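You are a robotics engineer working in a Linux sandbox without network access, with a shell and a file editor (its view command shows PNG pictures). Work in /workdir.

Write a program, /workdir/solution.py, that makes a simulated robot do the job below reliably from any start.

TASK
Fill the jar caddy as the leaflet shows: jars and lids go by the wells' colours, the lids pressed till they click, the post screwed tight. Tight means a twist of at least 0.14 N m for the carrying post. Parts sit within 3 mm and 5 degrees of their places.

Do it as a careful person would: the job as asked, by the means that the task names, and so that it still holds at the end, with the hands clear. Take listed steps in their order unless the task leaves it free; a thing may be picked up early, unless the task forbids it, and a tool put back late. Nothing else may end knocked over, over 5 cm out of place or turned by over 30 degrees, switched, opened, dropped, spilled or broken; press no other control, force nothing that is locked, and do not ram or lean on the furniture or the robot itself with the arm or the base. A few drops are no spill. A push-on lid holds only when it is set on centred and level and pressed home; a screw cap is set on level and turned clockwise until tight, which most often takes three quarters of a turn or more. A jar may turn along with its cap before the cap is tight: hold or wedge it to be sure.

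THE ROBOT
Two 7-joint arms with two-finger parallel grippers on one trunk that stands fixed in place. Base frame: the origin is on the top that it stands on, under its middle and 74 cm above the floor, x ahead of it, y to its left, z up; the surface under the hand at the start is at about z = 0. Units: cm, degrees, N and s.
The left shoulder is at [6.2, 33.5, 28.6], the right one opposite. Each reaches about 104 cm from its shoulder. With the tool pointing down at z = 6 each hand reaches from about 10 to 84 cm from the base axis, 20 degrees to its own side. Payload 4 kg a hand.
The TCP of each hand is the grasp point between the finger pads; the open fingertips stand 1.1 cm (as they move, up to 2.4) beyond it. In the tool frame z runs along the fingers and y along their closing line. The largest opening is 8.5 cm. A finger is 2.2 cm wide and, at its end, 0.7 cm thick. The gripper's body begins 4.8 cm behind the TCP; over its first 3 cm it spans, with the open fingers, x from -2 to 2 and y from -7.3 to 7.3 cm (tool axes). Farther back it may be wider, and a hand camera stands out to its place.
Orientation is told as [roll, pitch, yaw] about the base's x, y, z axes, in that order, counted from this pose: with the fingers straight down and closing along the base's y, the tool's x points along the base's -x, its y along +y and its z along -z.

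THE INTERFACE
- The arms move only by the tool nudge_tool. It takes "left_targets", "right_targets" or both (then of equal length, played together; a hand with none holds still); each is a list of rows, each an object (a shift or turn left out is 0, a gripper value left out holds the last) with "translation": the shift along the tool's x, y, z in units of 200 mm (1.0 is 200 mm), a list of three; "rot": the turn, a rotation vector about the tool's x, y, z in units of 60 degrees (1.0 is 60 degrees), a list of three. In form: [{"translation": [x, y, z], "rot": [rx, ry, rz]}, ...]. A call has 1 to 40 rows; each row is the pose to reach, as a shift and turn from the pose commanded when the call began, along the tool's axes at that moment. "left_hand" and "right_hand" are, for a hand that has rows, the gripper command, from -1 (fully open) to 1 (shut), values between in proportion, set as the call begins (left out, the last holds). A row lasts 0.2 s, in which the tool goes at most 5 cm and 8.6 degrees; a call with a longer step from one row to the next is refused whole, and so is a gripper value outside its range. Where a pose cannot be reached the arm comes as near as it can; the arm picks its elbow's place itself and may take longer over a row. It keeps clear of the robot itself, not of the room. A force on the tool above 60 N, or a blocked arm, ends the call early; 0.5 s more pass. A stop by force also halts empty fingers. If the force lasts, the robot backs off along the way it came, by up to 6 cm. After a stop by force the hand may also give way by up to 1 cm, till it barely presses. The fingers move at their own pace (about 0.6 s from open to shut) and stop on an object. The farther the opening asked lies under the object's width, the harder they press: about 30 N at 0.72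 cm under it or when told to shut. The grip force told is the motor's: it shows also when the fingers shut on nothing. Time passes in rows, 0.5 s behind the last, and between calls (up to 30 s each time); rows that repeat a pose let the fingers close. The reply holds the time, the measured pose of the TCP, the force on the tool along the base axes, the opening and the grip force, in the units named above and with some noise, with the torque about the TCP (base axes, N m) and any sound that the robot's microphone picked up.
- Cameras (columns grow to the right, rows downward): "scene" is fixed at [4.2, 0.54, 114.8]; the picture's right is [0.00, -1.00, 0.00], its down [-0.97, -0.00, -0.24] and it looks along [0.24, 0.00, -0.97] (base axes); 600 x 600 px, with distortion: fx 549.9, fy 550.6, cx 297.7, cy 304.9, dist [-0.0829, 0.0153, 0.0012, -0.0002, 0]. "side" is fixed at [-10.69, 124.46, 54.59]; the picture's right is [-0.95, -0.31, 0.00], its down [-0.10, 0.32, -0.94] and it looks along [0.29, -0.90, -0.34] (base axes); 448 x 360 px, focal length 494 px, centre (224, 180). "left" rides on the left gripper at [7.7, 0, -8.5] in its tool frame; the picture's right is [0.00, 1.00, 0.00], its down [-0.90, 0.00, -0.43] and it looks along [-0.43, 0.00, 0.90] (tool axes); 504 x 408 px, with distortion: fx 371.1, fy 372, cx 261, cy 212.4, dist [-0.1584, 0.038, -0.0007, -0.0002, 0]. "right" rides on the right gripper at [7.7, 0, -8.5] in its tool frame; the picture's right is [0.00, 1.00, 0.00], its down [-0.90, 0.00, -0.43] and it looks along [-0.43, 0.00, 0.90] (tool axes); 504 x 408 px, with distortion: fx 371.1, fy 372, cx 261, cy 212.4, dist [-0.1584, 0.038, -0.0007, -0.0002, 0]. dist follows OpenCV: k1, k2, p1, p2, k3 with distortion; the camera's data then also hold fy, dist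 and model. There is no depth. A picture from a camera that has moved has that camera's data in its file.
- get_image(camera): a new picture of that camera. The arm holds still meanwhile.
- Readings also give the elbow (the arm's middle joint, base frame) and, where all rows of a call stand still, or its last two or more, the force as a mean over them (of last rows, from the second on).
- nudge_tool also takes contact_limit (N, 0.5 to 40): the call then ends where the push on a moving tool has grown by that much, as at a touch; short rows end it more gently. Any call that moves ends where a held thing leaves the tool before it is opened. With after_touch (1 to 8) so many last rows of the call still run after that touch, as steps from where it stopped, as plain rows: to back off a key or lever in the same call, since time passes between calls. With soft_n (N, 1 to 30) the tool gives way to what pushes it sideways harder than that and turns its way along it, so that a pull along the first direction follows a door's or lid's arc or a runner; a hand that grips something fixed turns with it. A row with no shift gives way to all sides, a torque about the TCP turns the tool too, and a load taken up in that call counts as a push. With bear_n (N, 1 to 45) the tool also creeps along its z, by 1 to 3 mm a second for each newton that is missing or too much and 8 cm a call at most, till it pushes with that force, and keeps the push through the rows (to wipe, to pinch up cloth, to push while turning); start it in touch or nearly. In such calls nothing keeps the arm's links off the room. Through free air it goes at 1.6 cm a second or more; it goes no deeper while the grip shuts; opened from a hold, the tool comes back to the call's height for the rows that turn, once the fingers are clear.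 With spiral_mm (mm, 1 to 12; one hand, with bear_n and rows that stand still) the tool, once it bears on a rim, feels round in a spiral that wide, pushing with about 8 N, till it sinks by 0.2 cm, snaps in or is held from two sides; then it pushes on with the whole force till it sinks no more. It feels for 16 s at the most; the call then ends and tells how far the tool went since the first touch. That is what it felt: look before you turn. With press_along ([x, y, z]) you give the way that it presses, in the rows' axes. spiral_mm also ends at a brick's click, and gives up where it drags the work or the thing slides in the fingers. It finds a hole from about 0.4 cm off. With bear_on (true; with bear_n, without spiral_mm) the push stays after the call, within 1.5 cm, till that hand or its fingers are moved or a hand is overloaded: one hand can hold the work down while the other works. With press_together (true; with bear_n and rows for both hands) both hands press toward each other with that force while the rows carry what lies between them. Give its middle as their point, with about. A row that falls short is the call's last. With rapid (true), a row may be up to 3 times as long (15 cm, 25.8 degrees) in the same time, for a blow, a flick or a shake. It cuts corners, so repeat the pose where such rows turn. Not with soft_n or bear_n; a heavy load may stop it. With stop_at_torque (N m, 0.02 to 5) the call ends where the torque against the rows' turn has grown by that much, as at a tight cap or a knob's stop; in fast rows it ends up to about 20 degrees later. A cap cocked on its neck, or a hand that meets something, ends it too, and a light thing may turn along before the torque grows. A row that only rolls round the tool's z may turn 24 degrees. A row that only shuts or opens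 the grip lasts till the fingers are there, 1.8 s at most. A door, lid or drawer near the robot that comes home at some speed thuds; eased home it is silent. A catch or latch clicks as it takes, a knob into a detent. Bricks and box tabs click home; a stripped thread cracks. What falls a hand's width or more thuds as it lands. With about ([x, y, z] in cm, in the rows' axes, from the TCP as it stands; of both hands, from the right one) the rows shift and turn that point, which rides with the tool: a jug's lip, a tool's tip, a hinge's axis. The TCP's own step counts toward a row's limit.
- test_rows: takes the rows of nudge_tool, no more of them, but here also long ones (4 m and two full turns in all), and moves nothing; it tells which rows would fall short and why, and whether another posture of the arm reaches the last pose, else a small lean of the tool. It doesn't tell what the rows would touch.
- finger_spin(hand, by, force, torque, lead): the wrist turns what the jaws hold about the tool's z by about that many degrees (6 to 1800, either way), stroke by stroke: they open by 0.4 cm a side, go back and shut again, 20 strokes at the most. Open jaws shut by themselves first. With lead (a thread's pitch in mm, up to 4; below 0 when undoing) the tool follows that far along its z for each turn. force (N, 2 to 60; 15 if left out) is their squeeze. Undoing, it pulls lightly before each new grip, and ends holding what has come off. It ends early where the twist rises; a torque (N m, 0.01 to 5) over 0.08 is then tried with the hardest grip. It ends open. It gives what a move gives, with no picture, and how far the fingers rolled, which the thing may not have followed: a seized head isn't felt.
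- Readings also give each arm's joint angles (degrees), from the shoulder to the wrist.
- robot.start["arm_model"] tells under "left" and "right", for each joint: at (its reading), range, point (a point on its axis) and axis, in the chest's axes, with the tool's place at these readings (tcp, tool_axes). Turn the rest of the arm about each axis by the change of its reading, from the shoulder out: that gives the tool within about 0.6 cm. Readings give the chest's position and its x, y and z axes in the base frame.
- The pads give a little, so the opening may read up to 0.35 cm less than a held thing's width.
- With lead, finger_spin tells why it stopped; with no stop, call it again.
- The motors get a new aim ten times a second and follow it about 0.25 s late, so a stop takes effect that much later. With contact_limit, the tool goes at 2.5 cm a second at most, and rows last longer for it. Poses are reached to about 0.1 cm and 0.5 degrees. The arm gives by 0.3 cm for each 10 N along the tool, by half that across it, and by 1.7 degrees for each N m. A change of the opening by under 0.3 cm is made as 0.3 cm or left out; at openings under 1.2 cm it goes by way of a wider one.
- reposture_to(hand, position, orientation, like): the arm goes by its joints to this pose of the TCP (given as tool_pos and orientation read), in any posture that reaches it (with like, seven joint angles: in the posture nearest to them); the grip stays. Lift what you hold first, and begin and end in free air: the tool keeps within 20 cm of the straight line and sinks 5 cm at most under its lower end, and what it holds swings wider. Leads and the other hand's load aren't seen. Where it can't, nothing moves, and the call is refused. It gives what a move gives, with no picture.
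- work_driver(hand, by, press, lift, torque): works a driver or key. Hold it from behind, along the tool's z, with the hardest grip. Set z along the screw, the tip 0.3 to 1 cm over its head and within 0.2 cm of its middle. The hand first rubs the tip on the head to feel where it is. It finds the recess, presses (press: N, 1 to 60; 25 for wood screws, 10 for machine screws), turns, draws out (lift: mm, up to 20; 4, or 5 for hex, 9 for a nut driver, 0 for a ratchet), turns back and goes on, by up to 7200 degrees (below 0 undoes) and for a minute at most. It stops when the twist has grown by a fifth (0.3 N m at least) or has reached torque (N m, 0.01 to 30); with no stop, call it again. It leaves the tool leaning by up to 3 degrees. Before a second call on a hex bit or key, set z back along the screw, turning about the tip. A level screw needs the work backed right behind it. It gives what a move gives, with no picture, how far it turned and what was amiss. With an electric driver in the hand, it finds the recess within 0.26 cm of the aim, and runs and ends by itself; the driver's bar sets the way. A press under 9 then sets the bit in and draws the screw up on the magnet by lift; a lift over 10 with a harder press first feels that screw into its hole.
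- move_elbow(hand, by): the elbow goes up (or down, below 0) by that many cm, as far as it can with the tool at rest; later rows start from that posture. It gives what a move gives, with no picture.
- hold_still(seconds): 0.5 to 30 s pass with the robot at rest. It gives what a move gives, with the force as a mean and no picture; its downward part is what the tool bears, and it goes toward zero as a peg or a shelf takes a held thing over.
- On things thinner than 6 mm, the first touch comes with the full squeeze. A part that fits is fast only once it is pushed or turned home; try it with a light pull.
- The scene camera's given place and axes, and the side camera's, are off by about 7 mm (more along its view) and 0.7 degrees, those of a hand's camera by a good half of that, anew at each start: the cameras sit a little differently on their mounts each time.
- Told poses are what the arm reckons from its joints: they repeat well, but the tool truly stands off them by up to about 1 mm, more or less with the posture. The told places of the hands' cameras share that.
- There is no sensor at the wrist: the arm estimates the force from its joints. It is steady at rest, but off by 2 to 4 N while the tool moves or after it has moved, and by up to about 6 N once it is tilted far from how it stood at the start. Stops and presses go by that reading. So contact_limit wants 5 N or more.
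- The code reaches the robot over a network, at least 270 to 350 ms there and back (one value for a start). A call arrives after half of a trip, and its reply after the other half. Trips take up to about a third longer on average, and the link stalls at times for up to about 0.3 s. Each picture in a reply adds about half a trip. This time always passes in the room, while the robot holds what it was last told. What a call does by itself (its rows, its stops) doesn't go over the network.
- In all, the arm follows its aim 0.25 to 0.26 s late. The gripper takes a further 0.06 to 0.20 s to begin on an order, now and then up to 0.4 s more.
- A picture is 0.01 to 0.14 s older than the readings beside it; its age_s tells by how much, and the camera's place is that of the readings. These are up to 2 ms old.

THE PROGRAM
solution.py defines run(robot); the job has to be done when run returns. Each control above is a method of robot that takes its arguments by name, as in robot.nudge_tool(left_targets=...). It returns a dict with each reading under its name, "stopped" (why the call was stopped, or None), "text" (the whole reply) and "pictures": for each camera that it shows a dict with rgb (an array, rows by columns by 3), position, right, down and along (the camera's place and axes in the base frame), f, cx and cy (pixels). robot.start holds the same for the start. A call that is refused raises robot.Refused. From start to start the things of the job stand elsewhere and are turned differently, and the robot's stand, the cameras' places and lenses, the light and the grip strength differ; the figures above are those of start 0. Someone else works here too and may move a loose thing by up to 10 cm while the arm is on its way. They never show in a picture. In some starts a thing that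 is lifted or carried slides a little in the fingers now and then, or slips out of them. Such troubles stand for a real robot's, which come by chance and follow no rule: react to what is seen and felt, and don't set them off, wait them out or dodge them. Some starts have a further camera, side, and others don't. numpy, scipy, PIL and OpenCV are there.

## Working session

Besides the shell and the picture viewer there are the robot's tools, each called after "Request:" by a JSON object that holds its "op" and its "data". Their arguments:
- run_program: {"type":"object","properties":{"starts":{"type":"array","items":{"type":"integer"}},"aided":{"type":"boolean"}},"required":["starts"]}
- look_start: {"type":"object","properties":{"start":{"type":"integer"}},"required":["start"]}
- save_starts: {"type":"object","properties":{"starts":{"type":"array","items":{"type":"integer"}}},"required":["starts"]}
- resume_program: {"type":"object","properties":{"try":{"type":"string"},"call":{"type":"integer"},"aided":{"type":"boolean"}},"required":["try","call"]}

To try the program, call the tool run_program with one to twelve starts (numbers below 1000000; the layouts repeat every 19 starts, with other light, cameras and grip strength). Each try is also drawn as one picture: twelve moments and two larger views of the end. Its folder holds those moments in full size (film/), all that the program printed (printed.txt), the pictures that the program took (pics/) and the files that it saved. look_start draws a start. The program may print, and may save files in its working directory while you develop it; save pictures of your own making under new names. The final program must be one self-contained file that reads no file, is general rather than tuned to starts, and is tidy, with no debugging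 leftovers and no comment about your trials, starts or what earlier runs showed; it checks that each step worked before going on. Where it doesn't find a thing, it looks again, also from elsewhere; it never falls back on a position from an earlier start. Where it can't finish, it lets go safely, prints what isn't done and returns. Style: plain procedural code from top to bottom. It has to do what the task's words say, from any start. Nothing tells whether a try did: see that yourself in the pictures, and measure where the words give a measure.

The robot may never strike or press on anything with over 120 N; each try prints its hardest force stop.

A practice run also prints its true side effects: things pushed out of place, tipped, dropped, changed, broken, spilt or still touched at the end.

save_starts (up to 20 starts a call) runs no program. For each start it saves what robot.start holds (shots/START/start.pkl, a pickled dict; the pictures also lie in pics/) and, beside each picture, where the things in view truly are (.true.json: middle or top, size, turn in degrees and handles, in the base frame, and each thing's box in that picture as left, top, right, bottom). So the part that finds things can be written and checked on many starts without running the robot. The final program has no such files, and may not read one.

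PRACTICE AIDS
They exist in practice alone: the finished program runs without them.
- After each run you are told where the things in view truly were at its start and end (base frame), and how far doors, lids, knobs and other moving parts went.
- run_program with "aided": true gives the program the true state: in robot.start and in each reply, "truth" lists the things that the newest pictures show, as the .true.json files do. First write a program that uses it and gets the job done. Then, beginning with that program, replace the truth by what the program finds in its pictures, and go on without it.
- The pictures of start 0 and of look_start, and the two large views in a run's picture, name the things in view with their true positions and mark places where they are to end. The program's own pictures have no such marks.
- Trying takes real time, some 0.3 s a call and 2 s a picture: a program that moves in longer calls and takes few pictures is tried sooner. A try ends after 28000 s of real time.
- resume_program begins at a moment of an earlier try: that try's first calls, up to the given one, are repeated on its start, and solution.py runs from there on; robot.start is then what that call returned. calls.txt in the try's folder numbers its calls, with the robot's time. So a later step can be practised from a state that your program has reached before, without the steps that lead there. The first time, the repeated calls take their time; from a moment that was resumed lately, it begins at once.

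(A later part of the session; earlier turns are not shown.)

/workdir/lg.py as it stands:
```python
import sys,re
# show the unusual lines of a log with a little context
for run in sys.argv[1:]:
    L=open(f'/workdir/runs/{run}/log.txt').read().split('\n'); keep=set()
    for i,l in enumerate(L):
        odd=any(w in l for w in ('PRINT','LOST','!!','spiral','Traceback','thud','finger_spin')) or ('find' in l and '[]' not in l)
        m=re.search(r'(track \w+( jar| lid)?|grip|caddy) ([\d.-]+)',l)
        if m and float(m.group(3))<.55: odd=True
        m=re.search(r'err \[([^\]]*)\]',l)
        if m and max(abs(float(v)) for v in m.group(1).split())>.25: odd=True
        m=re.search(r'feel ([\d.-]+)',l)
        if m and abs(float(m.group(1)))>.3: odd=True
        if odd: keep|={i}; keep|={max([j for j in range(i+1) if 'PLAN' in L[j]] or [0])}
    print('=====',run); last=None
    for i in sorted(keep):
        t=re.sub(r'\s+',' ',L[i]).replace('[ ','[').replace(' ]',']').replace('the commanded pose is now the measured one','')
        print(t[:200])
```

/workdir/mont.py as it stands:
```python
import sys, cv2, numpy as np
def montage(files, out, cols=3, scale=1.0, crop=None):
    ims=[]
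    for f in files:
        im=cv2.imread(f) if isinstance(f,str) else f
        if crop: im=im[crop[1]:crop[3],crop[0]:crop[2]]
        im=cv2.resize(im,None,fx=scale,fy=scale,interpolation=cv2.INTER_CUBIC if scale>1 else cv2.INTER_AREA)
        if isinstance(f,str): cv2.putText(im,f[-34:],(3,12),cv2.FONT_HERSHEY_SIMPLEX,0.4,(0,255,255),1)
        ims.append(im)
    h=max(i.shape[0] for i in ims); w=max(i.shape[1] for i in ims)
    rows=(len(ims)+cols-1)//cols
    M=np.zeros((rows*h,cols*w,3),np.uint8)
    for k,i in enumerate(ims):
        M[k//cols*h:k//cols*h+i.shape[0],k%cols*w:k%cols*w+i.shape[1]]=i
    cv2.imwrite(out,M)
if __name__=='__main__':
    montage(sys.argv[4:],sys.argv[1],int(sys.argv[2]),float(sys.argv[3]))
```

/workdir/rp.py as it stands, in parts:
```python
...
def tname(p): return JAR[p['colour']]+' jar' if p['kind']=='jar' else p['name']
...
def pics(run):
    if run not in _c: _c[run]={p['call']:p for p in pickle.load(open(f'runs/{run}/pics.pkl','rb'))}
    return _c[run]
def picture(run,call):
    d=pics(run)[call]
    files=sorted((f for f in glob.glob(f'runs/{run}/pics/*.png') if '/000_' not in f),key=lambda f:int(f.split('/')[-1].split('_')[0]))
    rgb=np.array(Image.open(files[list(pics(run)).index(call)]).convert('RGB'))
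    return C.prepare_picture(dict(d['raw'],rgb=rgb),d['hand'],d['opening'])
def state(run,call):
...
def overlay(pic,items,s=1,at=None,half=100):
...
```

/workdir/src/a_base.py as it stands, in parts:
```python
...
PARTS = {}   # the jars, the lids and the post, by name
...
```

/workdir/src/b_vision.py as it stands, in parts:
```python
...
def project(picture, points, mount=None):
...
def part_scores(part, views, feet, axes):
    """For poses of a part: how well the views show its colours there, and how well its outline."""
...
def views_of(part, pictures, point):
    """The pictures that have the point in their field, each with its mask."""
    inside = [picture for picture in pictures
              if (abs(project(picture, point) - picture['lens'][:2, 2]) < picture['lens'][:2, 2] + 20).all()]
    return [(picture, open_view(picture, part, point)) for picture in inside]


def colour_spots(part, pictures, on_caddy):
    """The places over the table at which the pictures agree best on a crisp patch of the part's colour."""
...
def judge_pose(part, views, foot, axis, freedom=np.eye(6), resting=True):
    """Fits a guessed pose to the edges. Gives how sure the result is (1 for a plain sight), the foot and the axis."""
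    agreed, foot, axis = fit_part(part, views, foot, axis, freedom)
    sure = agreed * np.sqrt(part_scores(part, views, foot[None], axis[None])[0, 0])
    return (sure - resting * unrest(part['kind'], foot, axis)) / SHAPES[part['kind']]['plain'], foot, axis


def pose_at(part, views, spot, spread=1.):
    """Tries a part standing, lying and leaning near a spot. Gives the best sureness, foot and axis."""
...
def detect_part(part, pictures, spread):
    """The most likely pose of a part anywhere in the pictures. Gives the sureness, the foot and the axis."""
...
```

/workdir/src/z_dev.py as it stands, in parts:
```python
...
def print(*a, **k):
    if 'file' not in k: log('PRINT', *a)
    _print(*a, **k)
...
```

```bash
cd /workdir && ls -l --time-style=full-iso solution.py runs/015_start*/log.txt runs/015_start*/film.png runs/015_start1/pics/000_left.png runs/014_start0/film.png runs/014_start0/solution.py | cut -c24-; python lg.py 015_start1 015_start2 | cut -c1-170 | awk 'NR<45 || /=====/ || (NR>130 && NR<200)'
```

```text
t 1019033 1970-01-01 00:00:00.000000000 +0000 runs/014_start0/film.png
t   78759 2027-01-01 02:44:59.859309592 +0000 runs/014_start0/solution.py
t 1030938 1970-01-01 00:00:00.000000000 +0000 runs/015_start1/film.png
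t   19631 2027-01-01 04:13:28.920412595 +0000 runs/015_start1/log.txt
t  278090 1970-01-01 00:00:00.000000000 +0000 runs/015_start1/pics/000_left.png
t 1052825 1970-01-01 00:00:00.000000000 +0000 runs/015_start2/film.png
t   21019 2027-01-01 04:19:36.474090600 +0000 runs/015_start2/log.txt
t 1069364 1970-01-01 00:00:00.000000000 +0000 runs/015_start3/film.png
t   10302 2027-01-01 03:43:57.776315955 +0000 runs/015_start3/log.txt
t 1182826 1970-01-01 00:00:00.000000000 +0000 runs/015_start4/film.png
t    9168 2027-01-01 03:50:18.135214503 +0000 runs/015_start4/log.txt
t 1022646 1970-01-01 00:00:00.000000000 +0000 runs/015_start5/film.png
t    9257 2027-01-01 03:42:14.778090925 +0000 runs/015_start5/log.txt
t 1054982 1970-01-01 00:00:00.000000000 +0000 runs/015_start6/film.png
t    9166 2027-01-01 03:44:02.629974317 +0000 runs/015_start6/log.txt
t   80138 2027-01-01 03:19:08.302829482 +0000 solution.py
===== 015_start1
80 225.3 PLAN green jar left 0 final from [46.16 36.88 0.8] [0. 0. 1.] room 3.7/6.4 1.2
92 247.9 feel 1.55 True [-0.2, -0.2, -1.4]
93 266.5 nudge_tool {'bear_n': 10, 'spiral_mm': 4} None None [35.99, 2.73, 5.96] [-2.3, -1.5, 5.2] 
181 465.8 PLAN red lid left 12 final from [22.63 -14.93 0.65] [-0.3 -0.01 0.95] room 1.1/6.7 2.0
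184 470.7 track yellow lid 0.38 [0.1 -0. 0.] err [0.13 0.01 0.] tilt 0/0
184 470.7 LOST yellow lid [46.53 -20.49 1.6]
184 470.7 track black lid 0.49 [0.13 -0.03 0.] err [0.14 0.02 0.] tilt 0/0
191 499.6 find [('yellow lid', array([46.52, -20.48, 0.8]))]
191 499.6 PLAN red lid left 12 final from [22.67 -14.96 0.65] [-0.3 -0.01 0.95] room 1.0/6.7 2.0
195 513.5 track yellow lid 0.38 [0.1 0.01 0.] err [0.12 0.03 0.] tilt 0/0
195 513.5 LOST yellow lid [46.52 -20.48 1.6]
195 513.5 track black lid 0.50 [0.01 0.02 0.] err [0.15 0.04 0.] tilt 0/0
247 631.0 find [('yellow lid', array([46.54, -20.48, 0.8]))]
345 819.9 PLAN blue lid right -12 final from [28.04 -22.16 0.8] [0. 0. 1.] room 1.1/6.7 2.1
354 837.8 LOST blue lid [34.88 -15.82 15.84]
354 837.8 !! reposture_to the blue lid slipped out stopped (right hand): the held thing left the tool; 
354 837.8 PRINT the blue lid slipped out
361 862.3 find [('blue lid', array([16.41, -13.98, 0.]))]
361 862.3 PLAN blue lid left 0 final from [16.41 -13.98 0.] [0. 0. 1.] room 1.4/6.7 1.8
374 893.5 feel 1.04 True [-0.4, 0.0, 0.8]
375 910.9 nudge_tool {'bear_n': 10, 'spiral_mm': 4} None None [44.46, 9.11, 9.97] [0.1, -1.2, 7.4] 
380 918.3 feel 1.09 True [0.7, -0.8, -0.3]
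381 935.7 nudge_tool {'bear_n': 10, 'spiral_mm': 4} None None [44.43, 9.03, 9.95] [-0.9, 0.3, 7.5] 
386 943.0 feel 1.11 True [0.1, -0.8, -0.8]
387 960.3 nudge_tool {'bear_n': 10, 'spiral_mm': 4} None None [44.44, 8.99, 9.97] [-0.6, -2.7, 7.8] 
392 967.6 feel 1.13 True [1.1, -0.9, -0.2]
393 985.0 nudge_tool {'bear_n': 10, 'spiral_mm': 4} None None [44.31, 8.94, 9.96] [-0.8, -2.5, 8.0] 
393 985.0 PRINT the blue lid didn't go in
396 988.6 grip 0.65 [-0.21 0. -0.14] 0.4 w 4.41 err [-0.06 -0.26 0.38] tilt 0/180
398 994.3 feel 0.34 True [1.4, 0.6, 0.6]
400 998.1 PLAN blue lid left 0 final from [26.48 6.81 0.] [0. 0. 1.] room 1.4/6.7 1.8
412 1018.1 feel 1.06 True [0.6, 0.8, -0.1]
413 1035.5 nudge_tool {'bear_n': 10, 'spiral_mm': 4} None None [44.28, 8.97, 9.95] [-0.1, -2.8, 7.9] 
418 1042.8 feel 1.07 True [0.8, -0.3, 0.0]
419 1060.1 nudge_tool {'bear_n': 10, 'spiral_mm': 4} None None [44.43, 8.96, 9.93] [0.5, -0.7, 6.2] 
424 1067.6 feel 1.09 True [0.4, 0.6, 0.5]
425 1085.0 nudge_tool {'bear_n': 10, 'spiral_mm': 4} None None [44.34, 8.93, 9.91] [-2.2, -1.5, 6.4] 
430 1092.2 feel 1.11 True [0.3, -0.2, -0.1]
431 1109.6 nudge_tool {'bear_n': 10, 'spiral_mm': 4} None None [44.43, 8.96, 9.93] [0.4, -0.2, 7.2] 
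431 1109.6 PRINT the blue lid didn't go in
438 1123.5 PLAN blue lid left 0 final from [26.44 6.91 0.] [0. 0. 1.] room 1.4/6.7 1.8
450 1143.4 feel 1.02 True [1.4, -0.5, -1.0]
451 1160.8 nudge_tool {'bear_n': 10, 'spiral_mm': 4} None None [44.45, 9.0, 9.96] [0.3, -2.9, 6.3] 
===== 015_start2
335 827.7 PLAN teal lid right 0 final from [46.3 -14.03 2.35] [0.1 -0.01 0.99] room 3.5/6.7 1.2
347 869.1 feel 1.04 True [0.4, 1.2, -0.9]
348 886.5 nudge_tool {'bear_n': 10, 'spiral_mm': 4} None None [40.74, 17.0, 9.72] [1.8, 2.3, 6.2] 
353 894.3 feel 0.85 True [-0.6, 1.1, 0.4]
354 911.7 nudge_tool {'bear_n': 10, 'spiral_mm': 4} None None [40.63, 17.19, 9.63] [-2.0, 3.4, 6.2] 
359 919.9 feel 0.84 True [-1.6, 1.4, -0.3]
360 937.3 nudge_tool {'bear_n': 10, 'spiral_mm': 4} None None [40.67, 17.05, 9.57] [0.2, 1.5, 7.5] 
365 945.3 feel 0.87 True [0.1, 2.9, 1.0]
366 962.7 nudge_tool {'bear_n': 10, 'spiral_mm': 4} None None [40.61, 17.12, 9.48] [1.2, -1.8, 9.4] 
366 962.7 PRINT the teal lid didn't go in
373 977.8 PLAN teal lid right 12 final from [22.03 7.48 0.] [0. 0. 1.] room 1.1/6.7 2.1
385 999.4 feel 1.05 True [0.8, 0.3, 0.9]
386 1016.8 nudge_tool {'bear_n': 10, 'spiral_mm': 4} None None [40.82, 16.54, 9.9] [0.6, 2.4, 7.2] 
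391 1024.6 feel 0.95 True [-2.1, 2.5, -0.3]
392 1042.0 nudge_tool {'bear_n': 10, 'spiral_mm': 4} None None [41.15, 17.15, 9.76] [-1.2, 2.4, 8.8] 
397 1049.9 feel 0.89 True [-0.2, -0.8, 1.5]
398 1067.3 nudge_tool {'bear_n': 10, 'spiral_mm': 4} None None [41.09, 16.92, 9.67] [-2.6, 5.0, 8.2] 
403 1075.1 feel 0.88 True [-1.2, 0.8, -0.1]
404 1092.5 nudge_tool {'bear_n': 10, 'spiral_mm': 4} None None [41.03, 17.09, 9.61] [-2.9, 2.7, 10.4] 
404 1092.5 PRINT the teal lid didn't go in
411 1107.7 PLAN teal lid right 0 final from [22.02 7.55 0.] [0. 0. 1.] room 1.4/6.7 2.1
423 1129.1 feel 1.02 True [0.1, 3.1, 1.6]
424 1146.5 nudge_tool {'bear_n': 10, 'spiral_mm': 4} None None [40.41, 17.39, 9.87] [-0.6, -1.3, 9.6] 
429 1154.2 feel 0.97 True [0.5, 0.1, -0.3]
430 1171.6 nudge_tool {'bear_n': 10, 'spiral_mm': 4} None None [40.42, 17.33, 9.84] [-2.9, 1.2, 7.8] 
435 1179.6 feel 0.94 True [0.8, 1.4, 0.9]
436 1197.0 nudge_tool {'bear_n': 10, 'spiral_mm': 4} None None [40.46, 17.43, 9.8] [-1.2, 2.1, 9.4] 
441 1204.6 feel 0.95 True [0.4, 0.2, 1.6]
442 1222.0 nudge_tool {'bear_n': 10, 'spiral_mm': 4} None None [40.47, 17.36, 9.8] [-1.2, 0.6, 8.3] 
442 1222.0 PRINT the teal lid didn't go in
449 1236.5 PLAN teal lid right 0 final from [22. 7.58 0.] [0. 0. 1.] room 1.4/6.7 2.1
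461 1258.0 feel 1.04 True [0.0, -0.3, 1.2]
462 1275.4 nudge_tool {'bear_n': 10, 'spiral_mm': 4} None None [40.63, 17.11, 10.0] [-0.1, -1.1, 8.7] 
467 1283.0 feel 0.99 True [-0.4, 1.2, 0.2]
468 1300.4 nudge_tool {'bear_n': 10, 'spiral_mm': 4} None None [40.6, 17.3, 9.95] [-0.3, 1.1, 7.9] 
473 1308.0 feel 0.96 True [-0.9, 0.5, 2.2]
474 1325.4 nudge_tool {'bear_n': 10, 'spiral_mm': 4} None None [40.52, 17.2, 9.94] [-0.9, -0.9, 7.9] 
479 1333.0 feel 0.94 True [-1.6, 1.0, 1.7]
480 1350.4 nudge_tool {'bear_n': 10, 'spiral_mm': 4} None None [40.59, 17.16, 9.95] [-0.5, -2.1, 11.4] 
480 1350.4 PRINT the teal lid didn't go in
487 1364.9 PLAN teal lid right 0 final from [21.96 7.51 0.] [0. 0. 1.] room 1.4/6.7 2.1
499 1385.8 feel 0.98 True [-0.1, 2.0, 2.3]
500 1403.2 nudge_tool {'bear_n': 10, 'spiral_mm': 4} None None [40.6, 17.21, 9.92] [-1.8, -1.0, 9.2] 
505 1411.0 feel 0.96 True [-1.0, 0.2, 2.2]
506 1428.4 nudge_tool {'bear_n': 10, 'spiral_mm': 4} None None [40.57, 17.3, 9.89] [-0.5, 1.8, 7.4] 
511 1435.9 feel 1.01 True [0.9, 0.5, 1.1]
512 1453.3 nudge_tool {'bear_n': 10, 'spiral_mm': 4} None None [40.59, 17.28, 9.91] [-1.7, -1.0, 9.4] 
517 1461.1 feel 1.01 True [0.2, -0.8, 1.3]
518 1478.5 nudge_tool {'bear_n': 10, 'spiral_mm': 4} None None [40.62, 17.31, 9.86] [-0.5, 2.4, 8.2] 
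518 1478.5 PRINT the teal lid didn't go in
525 1493.1 PLAN teal lid right 0 final from [21.98 7.6 0.] [0. 0. 1.] room 1.4/6.7 2.1
537 1514.1 feel 0.98 True [1.3, 1.7, 1.1]
538 1531.5 nudge_tool {'bear_n': 10, 'spiral_mm': 4} None None [40.61, 17.19, 9.92] [-2.3, 0.6, 10.2] 
543 1539.1 feel 0.99 True [-1.0, -0.4, 1.6]
544 1556.5 nudge_tool {'bear_n': 10, 'spiral_mm': 4} None None [40.55, 17.28, 9.93] [-0.6, -0.9, 8.2] 
549 1564.4 feel 1.00 True [0.1, 1.7, 0.6]
550 1581.9 nudge_tool {'bear_n': 10, 'spiral_mm': 4} None None [40.59, 17.28, 9.91] [-1.7, 1.9, 8.2] 
555 1589.5 feel 1.00 True [0.8, 1.9, 1.5]
556 1606.9 nudge_tool {'bear_n': 10, 'spiral_mm': 4} None None [40.54, 17.21, 9.93] [-0.5, -0.4, 8.1] 
556 1606.9 PRINT the teal lid didn't go in
563 1621.5 PLAN teal lid right 0 final from [21.99 7.5 0.] [0. 0. 1.] room 1.4/6.7 2.1
575 1642.7 feel 1.02 True [1.2, 0.5, 1.9]
576 1660.0 nudge_tool {'bear_n': 10, 'spiral_mm': 4} None None [40.52, 17.14, 9.93] [0.6, -1.6, 10.4] 
581 1667.7 feel 0.98 True [-0.5, 2.5, 1.0]
582 1685.1 nudge_tool {'bear_n': 10, 'spiral_mm': 4} None None [40.63, 17.18, 9.94] [0.8, 0.7, 9.1] 
587 1692.8 feel 0.96 True [0.4, 0.5, 1.9]
588 1710.2 nudge_tool {'bear_n': 10, 'spiral_mm': 4} None None [40.63, 17.17, 9.94] [0.5, -1.1, 8.7] 
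593 1717.8 feel 0.99 True [-1.0, -0.4, 2.2]
594 1735.2 nudge_tool {'bear_n': 10, 'spiral_mm': 4} None None [40.6, 17.09, 9.92] [-1.5, -0.6, 10.0] 
```

```bash
cd /workdir && sq(){ sed -E 's/ +/ /g; s/\[ /[/g; s/the commanded pose is now the measured one//' | cut -c1-190; }; awk '$1>=55 && $1<=150' runs/015_start2/log.txt | sq | grep -v caddy; awk '$1>=305 && $1<=347' runs/015_start2/log.txt | sq; echo; awk '$1>=80 && $1<=93' runs/015_start1/log.txt | sq;  awk '$1>=66 && $1<=79' runs/015_start3/log.txt | sq; awk '($1>=134 && $1<=147) || ($1>=80 && $1<=100)' runs/015_start6/log.txt | sq; grep -h "feel" runs/015_start[1-6]/log.txt | tail -0; for s in 1 2 4 5; do grep -A2 "torque asked" runs/015_start$s/log.txt | sq | sed 's/.*asked for//' ; done
```

```text
55 174.8 track red jar 1.05 [-0.04 -0.01 0. ] err [0.08 0.01 0. ] tilt 30/30
62 186.8 grip 1.08 [0.05 0. 0.03] 0.4 w 4.21 err [0.06 0.09 -0.05] tilt 1/0
64 192.3 feel 1.64 True [-0.7, 1.6, -0.2]
65 196.7 nudge_tool {'bear_n': 10, 'spiral_mm': 4} None stopped in row 3 (left hand): it sank and bears again, or is held from two sides;  [40.59, -1.82, 6.2] [-0.3, 1.5, -0.4] 
67 200.1 PLAN yellow jar left 12 final from [26.42 48.71 0.8 ] [0. 0. 1.] room 6.2/6.4 1.1
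70 206.1 track yellow jar 0.94 [-0.03 -0.07 0. ] err [0.09 0.04 0. ] tilt 0/0
75 215.6 LOST yellow jar [26.38 48.67 15.56]
75 215.6 !! nudge_tool the yellow jar slipped out stopped in row 4 (left hand): the held thing left the tool; 
75 215.6 PRINT the yellow jar slipped out
82 247.9 find [('yellow jar', array([26.42, 48.39, 0.8 ]))]
82 247.9 PLAN yellow jar left -12 final from [26.42 48.39 0.8 ] [0. 0. 1.] room 6.7/6.4 1.4
85 253.1 track yellow jar 1.05 [-0. 0.05 0. ] err [0.12 0.15 0. ] tilt 0/0
92 267.1 grip 0.96 [-0.08 0. -0.03] 0.3 w 4.13 err [0.1 -0.17 0.06] tilt 0/0
94 275.1 feel 0.08 True [0.4, -1.5, 1.0]
96 278.7 PLAN green jar left 0 final from [48.01 38.64 0.8 ] [0. 0. 1.] room 3.2/6.4 1.1
99 284.1 track green jar 0.99 [0.02 -0.01 0. ] err [0.13 0.03 0. ] tilt 0/0
106 296.4 grip 0.91 [-0.1 0. -0.01] 0.6 w 4.16 err [-0.03 -0.11 0.05] tilt 1/0
108 304.7 feel 0.00 True [0.1, 0.5, 0.7]
110 308.4 PLAN teal jar left 0 final from [40.43 49.08 0.8 ] [0. 0. 1.] room 5.0/6.4 1.2
113 313.9 track teal jar 0.85 [-0.07 -0.01 0. ] err [0.06 0.07 0. ] tilt 0/0
120 326.3 grip 0.82 [-0.04 0. -0.03] 0.4 w 4.16 err [-0.05 -0.14 0.04] tilt 0/0
122 331.7 feel 1.65 True [-1.5, -0.8, -0.1]
123 350.1 nudge_tool {'bear_n': 10, 'spiral_mm': 4} None None [40.66, 17.09, 5.97] [-3.2, 2.0, 8.2] 
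125 354.3 PLAN orange jar left -12 final from [28.1 28.76 0.8 ] [0. 0. 1.] room 3.5/6.4 1.4
128 358.8 track orange jar 1.05 [0. -0.01 0. ] err [0.1 0.05 0. ] tilt 0/0
133 368.9 PRINT the fingers didn't get hold of the orange jar
134 370.5 PLAN orange jar left -12 final from [28.1 28.75 0.8 ] [0. 0. 1.] room 3.5/6.4 1.1
137 373.5 track orange jar 0.00 [0.18 -0.02 0. ] err [-8.21 -1.77 0. ] tilt 0/0
137 373.5 LOST orange jar [28.1 28.75 4.2 ]
144 397.7 find [('orange jar', array([36.66, 30.56, 0.8 ]))]
144 397.7 PLAN orange jar left 0 final from [36.66 30.56 0.8 ] [0. 0. 1.] room 1.6/6.4 1.2
147 404.1 track orange jar 0.98 [-0.02 0.03 0. ] err [0.14 0.09 0. ] tilt 0/0
335 827.7 find [('purple lid', None)]
335 827.7 PLAN teal lid right 0 final from [46.3 -14.03 2.35] [0.1 -0.01 0.99] room 3.5/6.7 1.2
338 850.7 track teal lid 0.74 [0.05 -0.1 0. ] err [0.03 -0.05 -0.05] tilt 6/180
345 864.1 grip 0.86 [0.06 0. -0.04] 1.2 w 4.56 err [-0.08 0.05 0.06] tilt 1/174
345 864.1 caddy 0.89 [-0.06 -0.05 0.02]
347 869.1 feel 1.04 True [0.4, 1.2, -0.9]

80 225.3 PLAN green jar left 0 final from [46.16 36.88 0.8 ] [0. 0. 1.] room 3.7/6.4 1.2
83 229.9 track green jar 1.04 [-0.03 -0.01 0. ] err [0.03 0.07 0. ] tilt 0/0
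90 242.4 grip 1.10 [0.05 -0. 0.02] 0.1 w 4.16 err [0.03 0.03 0.06] tilt 0/0
90 242.4 caddy 0.93 [0.05 -0.02 0.01]
92 247.9 feel 1.55 True [-0.2, -0.2, -1.4]
93 266.5 nudge_tool {'bear_n': 10, 'spiral_mm': 4} None None [35.99, 2.73, 5.96] [-2.3, -1.5, 5.2] 
66 198.7 PLAN yellow jar left -22 final from [25.9 40.04 0.8 ] [0. 0. 1.] room 2.7/6.4 1.2
69 206.4 track yellow jar 0.98 [-0.03 -0. 0. ] err [-0.03 -0.07 0. ] tilt 0/0
76 222.6 grip 0.96 [-0.04 0. -0.04] 0.1 w 4.16 err [-0.03 -0.04 -0.01] tilt 0/0
76 222.6 caddy 0.89 [-0.01 -0.05 0. ]
78 228.1 feel 1.60 True [0.9, -0.1, -0.3]
79 232.3 nudge_tool {'bear_n': 10, 'spiral_mm': 4} None stopped in row 3 (left hand): it sank and bears again, or is held from two sides;  [40.52, -0.42, 6.15] [-0.1, 1.5, -1.3] 
80 233.8 PLAN green jar left 0 final from [44.91 25.52 0.8 ] [0. 0. 1.] room 2.3/6.4 1.2
83 238.0 track green jar 0.99 [0. 0.05 0. ] err [0.01 -0.03 0. ] tilt 0/0
88 248.1 PRINT the fingers didn't get hold of the green jar
89 249.8 PLAN green jar left 0 final from [44.91 25.57 0.8 ] [0. 0. 1.] room 2.2/6.4 1.2
92 252.7 track green jar 0.91 [-5.58 -3.53 0. ] err [0.03 -0.06 0. ] tilt 0/0
92 252.7 PLAN green jar left 0 final from [39.33 22.04 0.8 ] [0. 0. 1.] room 1.9/6.4 1.2
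95 257.3 track green jar 1.01 [-0.01 0.05 0. ] err [0.02 -0.01 0. ] tilt 0/0
134 341.4 PLAN blue jar left 0 final from [37.72 29.02 0.8 ] [0. 0. 1.] room 7.2/6.4 1.2
137 346.3 track blue jar 0.97 [-0.01 0.06 0. ] err [0.01 -0.02 0. ] tilt 0/0
144 358.3 grip 0.95 [0.07 0. 0. ] 0.3 w 4.17 err [-0.01 0.02 0.01] tilt 0/0
144 358.3 caddy 0.88 [0.01 0. -0.01]
146 363.9 feel 1.56 True [0.7, 0.5, -1.3]
147 373.3 nudge_tool {'bear_n': 10, 'spiral_mm': 4} None stopped in row 3 (left hand): it sank and bears again, or is held from two sides;  [47.08, -0.08, 5.94] [0.7, 0.8, -1.0] 
 [40.14, 5.76, 13.92] [-0.8, -2.0, -1.
707 2015.6 feel 0.06 True [0.9, -4.4, 0.6]
709 2027.3 PRINT Not done: blue lid
 [35.87, 6.82, 13.91] [2.7, 1.1, 0.4] 
809 2354.5 feel 0.08 True [-0.6, 1.8, 1.8]
811 2362.7 PRINT Not done: teal lid
 [31.83, 2.59, 13.9] [-2.2, -2.0, 0.5]
478 1342.2 feel 0.08 True [-1.2, -1.7, 1.8]
480 1352.1 PRINT Not done: orange jar, orange lid
 [34.52, 4.39, 13.92] [-1.0, -0.9, -0.
421 1023.2 feel 0.05 True [0.2, -0.2, 0.3]
423 1032.9 PRINT The caddy is filled.
```

View /workdir/runs/015_start6/film.png

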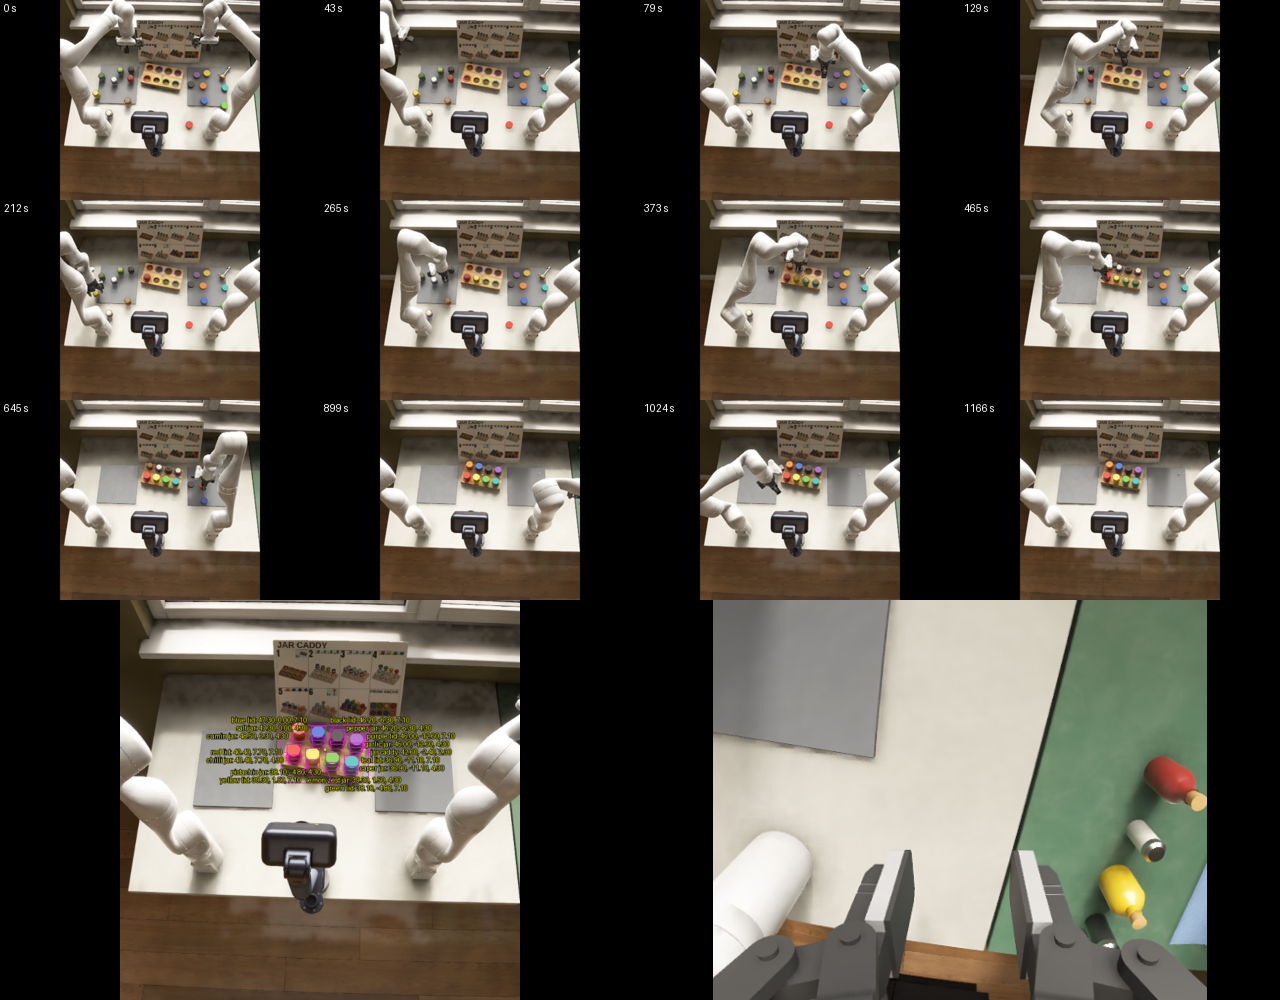

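```bash
cd /workdir && cat > u1.py <<'E'
from rp import *
run=sys.argv[1]; a,b=int(sys.argv[2]),int(sys.argv[3]); ims=[]
for c in pics(run):
    if a<=c<=b:
        pic,d=state(run,c); im=overlay(pic,[(p,p['foot'],p['axis']) for p in C.PARTS.values() if p['foot'] is not None and not p['placed']] if len(sys.argv)>6 else []); cv2.putText(im,f"{c} {pic['eye'].round()}",(3,16),0,.6,(0,255,255),2); ims.append(im)
montage(ims,'v/a.png',int(sys.argv[4]),float(sys.argv[5]))
E
python u1.py 015_start6 360 410 5 .66
```

```text
(no output)
```

View /workdir/v/a.png

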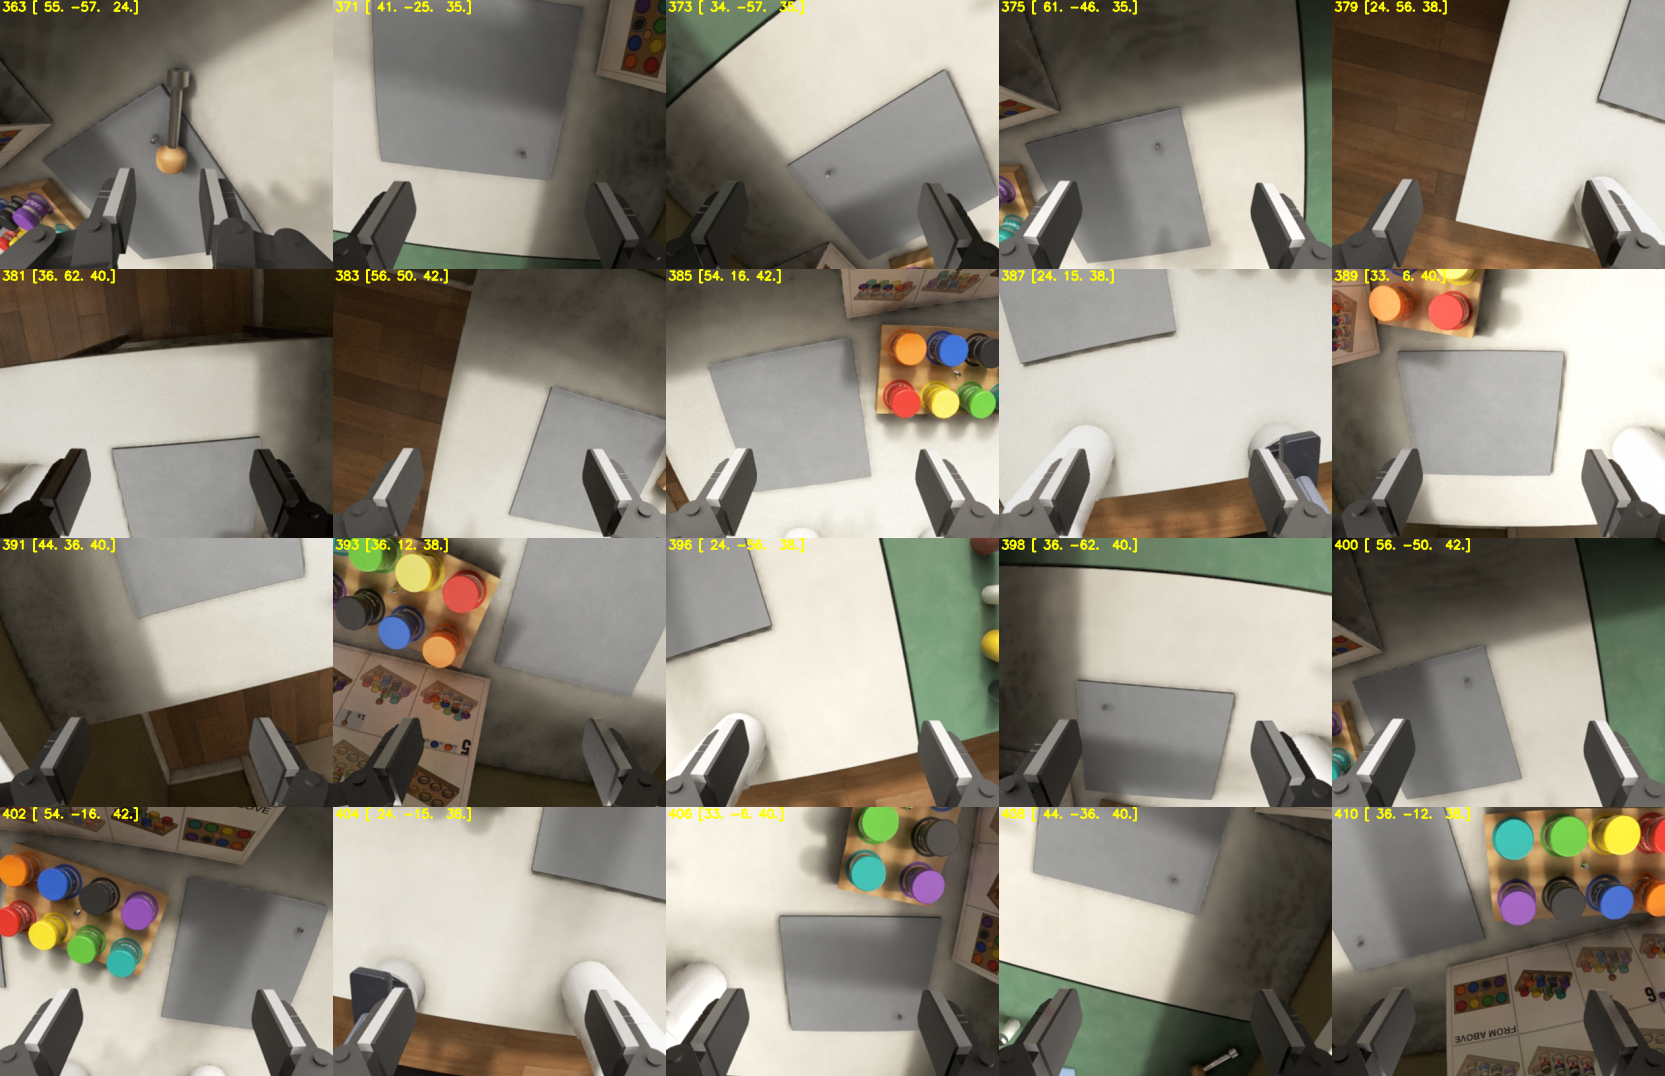

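```bash
cd /workdir && cat > u5.py <<'E'
from rp import *
ims=[]
for run,name,a,b in (('015_start1','blue lid',345,402),('015_start2','teal lid',255,378)):
  for c in pics(run):
    if a<=c<=b:
        pic,d=state(run,c); t=d['truth'].get(name)
        if t and len(ims)<28 and (c<375 and run[-1]=='1' or c>395 or run[-1]=='2' and (c<280 or 325<c<346 or c>370)):
            u=C.project(pic,np.array(t['centre']))
            if not(20<u[0]<484 and 20<u[1]<388): continue
            h=60 if np.linalg.norm(pic['eye']-t['centre'])>18 else 120
            im=overlay(pic,[],240//h,np.array(t['centre']),h); im=cv2.resize(im,(320,320)); cv2.putText(im,f"{c} {t['tilt']} {t['centre']}",(3,16),0,.5,(0,255,255),1); ims.append(im)
montage(ims,'v/a.png',5)
E
python u5.py; awk '$1>=240 && $1<=336' runs/015_start2/log.txt | sed -E 's/ +/ /g' | cut -c1-170 | grep -v "caddy\|feel\|bear_n"
```

```text
246 603.4 grip 0.78 [-0.01 -0. 0.04] 0.3 w 4.56 err [-0.1 0.06 -0.03] tilt 0/0
257 624.9 PLAN green lid right -12 final from [ 28.05 -30.57 0.8 ] [0. 0. 1.] room 1.1/6.7 1.9
260 631.0 track green lid 0.91 [-0.02 0. 0. ] err [0.02 0.13 0. ] tilt 0/0
267 644.4 grip 0.69 [-0.09 0. 0.01] 1.3 w 4.48 err [-0.09 0.03 -0.03] tilt 2/3
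278 666.7 PLAN teal lid right 0 final from [ 37.03 -30.57 0.8 ] [0. 0. 1.] room 1.3/6.7 2.1
281 672.8 track teal lid 0.90 [-0. -0.01 0. ] err [0.03 0.12 0. ] tilt 0/0
287 684.5 LOST teal lid [ 44.16 -20.81 16.21]
287 684.5 !! reposture_to the teal lid slipped out stopped (right hand): the held thing left the tool; the commanded pose is now the measured one
287 684.5 PRINT the teal lid slipped out
294 707.2 track purple lid 0.23 [-0. 0.01 0. ] err [-0.01 0.11 0. ] tilt 0/0
294 707.2 LOST purple lid [ 46. -13.6 1.6]
294 707.2 find [('teal lid', array([ 46.3 , -14.03, 2.35])), ('purple lid', None)]
300 738.6 find [('purple lid', None)]
335 827.7 find [('purple lid', None)]
335 827.7 PLAN teal lid right 0 final from [ 46.3 -14.03 2.35] [ 0.1 -0.01 0.99] room 3.5/6.7 1.2
```

View /workdir/v/a.png

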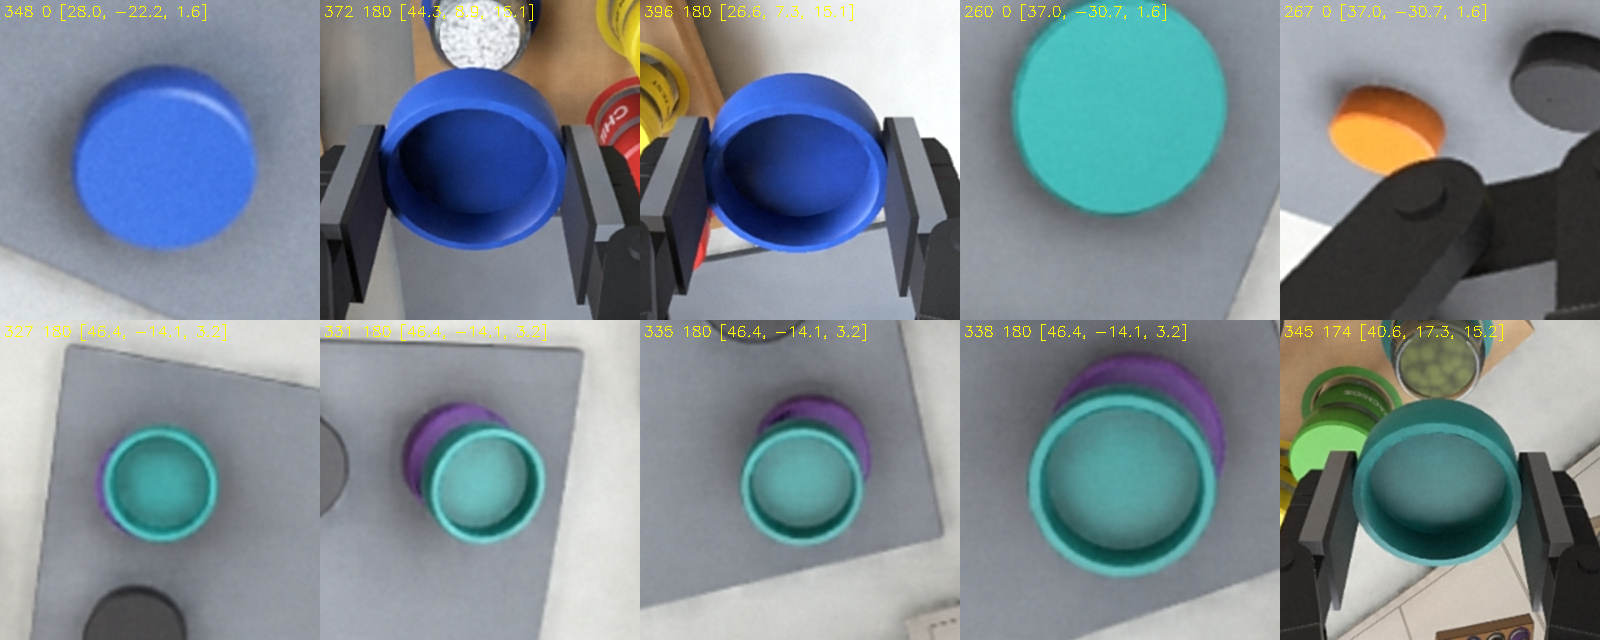

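```bash
cd /workdir && cat > u6.py <<'E'
from rp import *
ims=[]
for run in ('015_start4','015_start3'):
    calls=[c for c in pics(run)]; pic,d=state(run,calls[24]); P=[picture(run,c) for c in calls[:16]]
    p=C.PARTS['orange jar']; f,a=p['foot'],p['axis']; p['foot']=None
    V=C.views_of(p,P,f+3*a); print('false',f,a,C.judge_pose(p,V,f,a)[0],C.part_scores(p,V,f[None],a[None]).T,len(V))
    for pic,m in V[:5]: ims.append(overlay(pic,[(p,f,a)],3,f+3*a,50))
    t=np.array([q['truth'][tname(p)]['centre'] for q in pics(run).values() if tname(p) in q['truth']][0]); V=C.views_of(p,P,t)
    print(t,np.array(C.colour_spots(p,P,False)).round().tolist()); m=C.pose_at(p,V,t); print(m,C.detect_part(p,P,1),C.detect_part(p,P,1.8))
    for pic,_ in V[:5]: ims.append(overlay(pic,[(p,m[1],m[2])],3,t,50))
    while len(ims)%5: ims.append(ims[0]*0)
montage(ims,'v/a.png',5)
E
python u6.py
```

```text
false [30.45 -7.69  7.3 ] [ 0.  0. -1.] 0.6589631727472488 [[0.56 0.43]] 5
[18.7 22.2  3.8] [[19.0, 21.0, 2.0], [46.0, 63.0, 3.0], [43.0, 63.0, 2.0], [50.0, 63.0, 3.0], [28.0, 63.0, 3.0], [39.0, 63.0, 4.0], [21.0, 19.0, 7.0], [-6.0, -47.0, 7.0], [17.0, 23.0, 2.0], [17.0, 19.0, 2.0]]
(np.float64(0.5771375906454167), array([18.81, 22.31,  0.69]), array([-0.02,  0.01,  1.  ])) (np.float64(0.5897192015675737), array([18.81, 22.3 ,  0.69]), array([-0.02,  0.01,  1.  ])) (np.float64(0.6518439458161884), array([30.73, -7.47,  7.57]), array([-0.07, -0.06, -1.  ]))
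false [31.56 -5.7   7.3 ] [ 0.  0. -1.] 0.608447230812388 [[0.59 0.42]] 4
[21.1 15.6  2.1] [[21.0, 16.0, 2.0], [18.0, 16.0, 2.0], [43.0, 64.0, 2.0], [23.0, 14.0, 7.0], [-6.0, 32.0, 3.0], [-6.0, -32.0, 3.0], [20.0, 13.0, 4.0], [46.0, 64.0, 2.0], [-5.0, 35.0, 3.0], [-5.0, 38.0, 2.0]]
(np.float64(0.5951108751977423), array([22.04, 18.4 ,  2.16]), array([-0.29, -0.96, -0.  ])) (np.float64(0.5975872658176946), array([22.04, 18.4 ,  2.16]), array([-0.29, -0.96, -0.  ])) (np.float64(0.6364416920200155), array([31.79, -5.7 ,  7.49]), array([-0.07, -0.  , -1.  ]))
```

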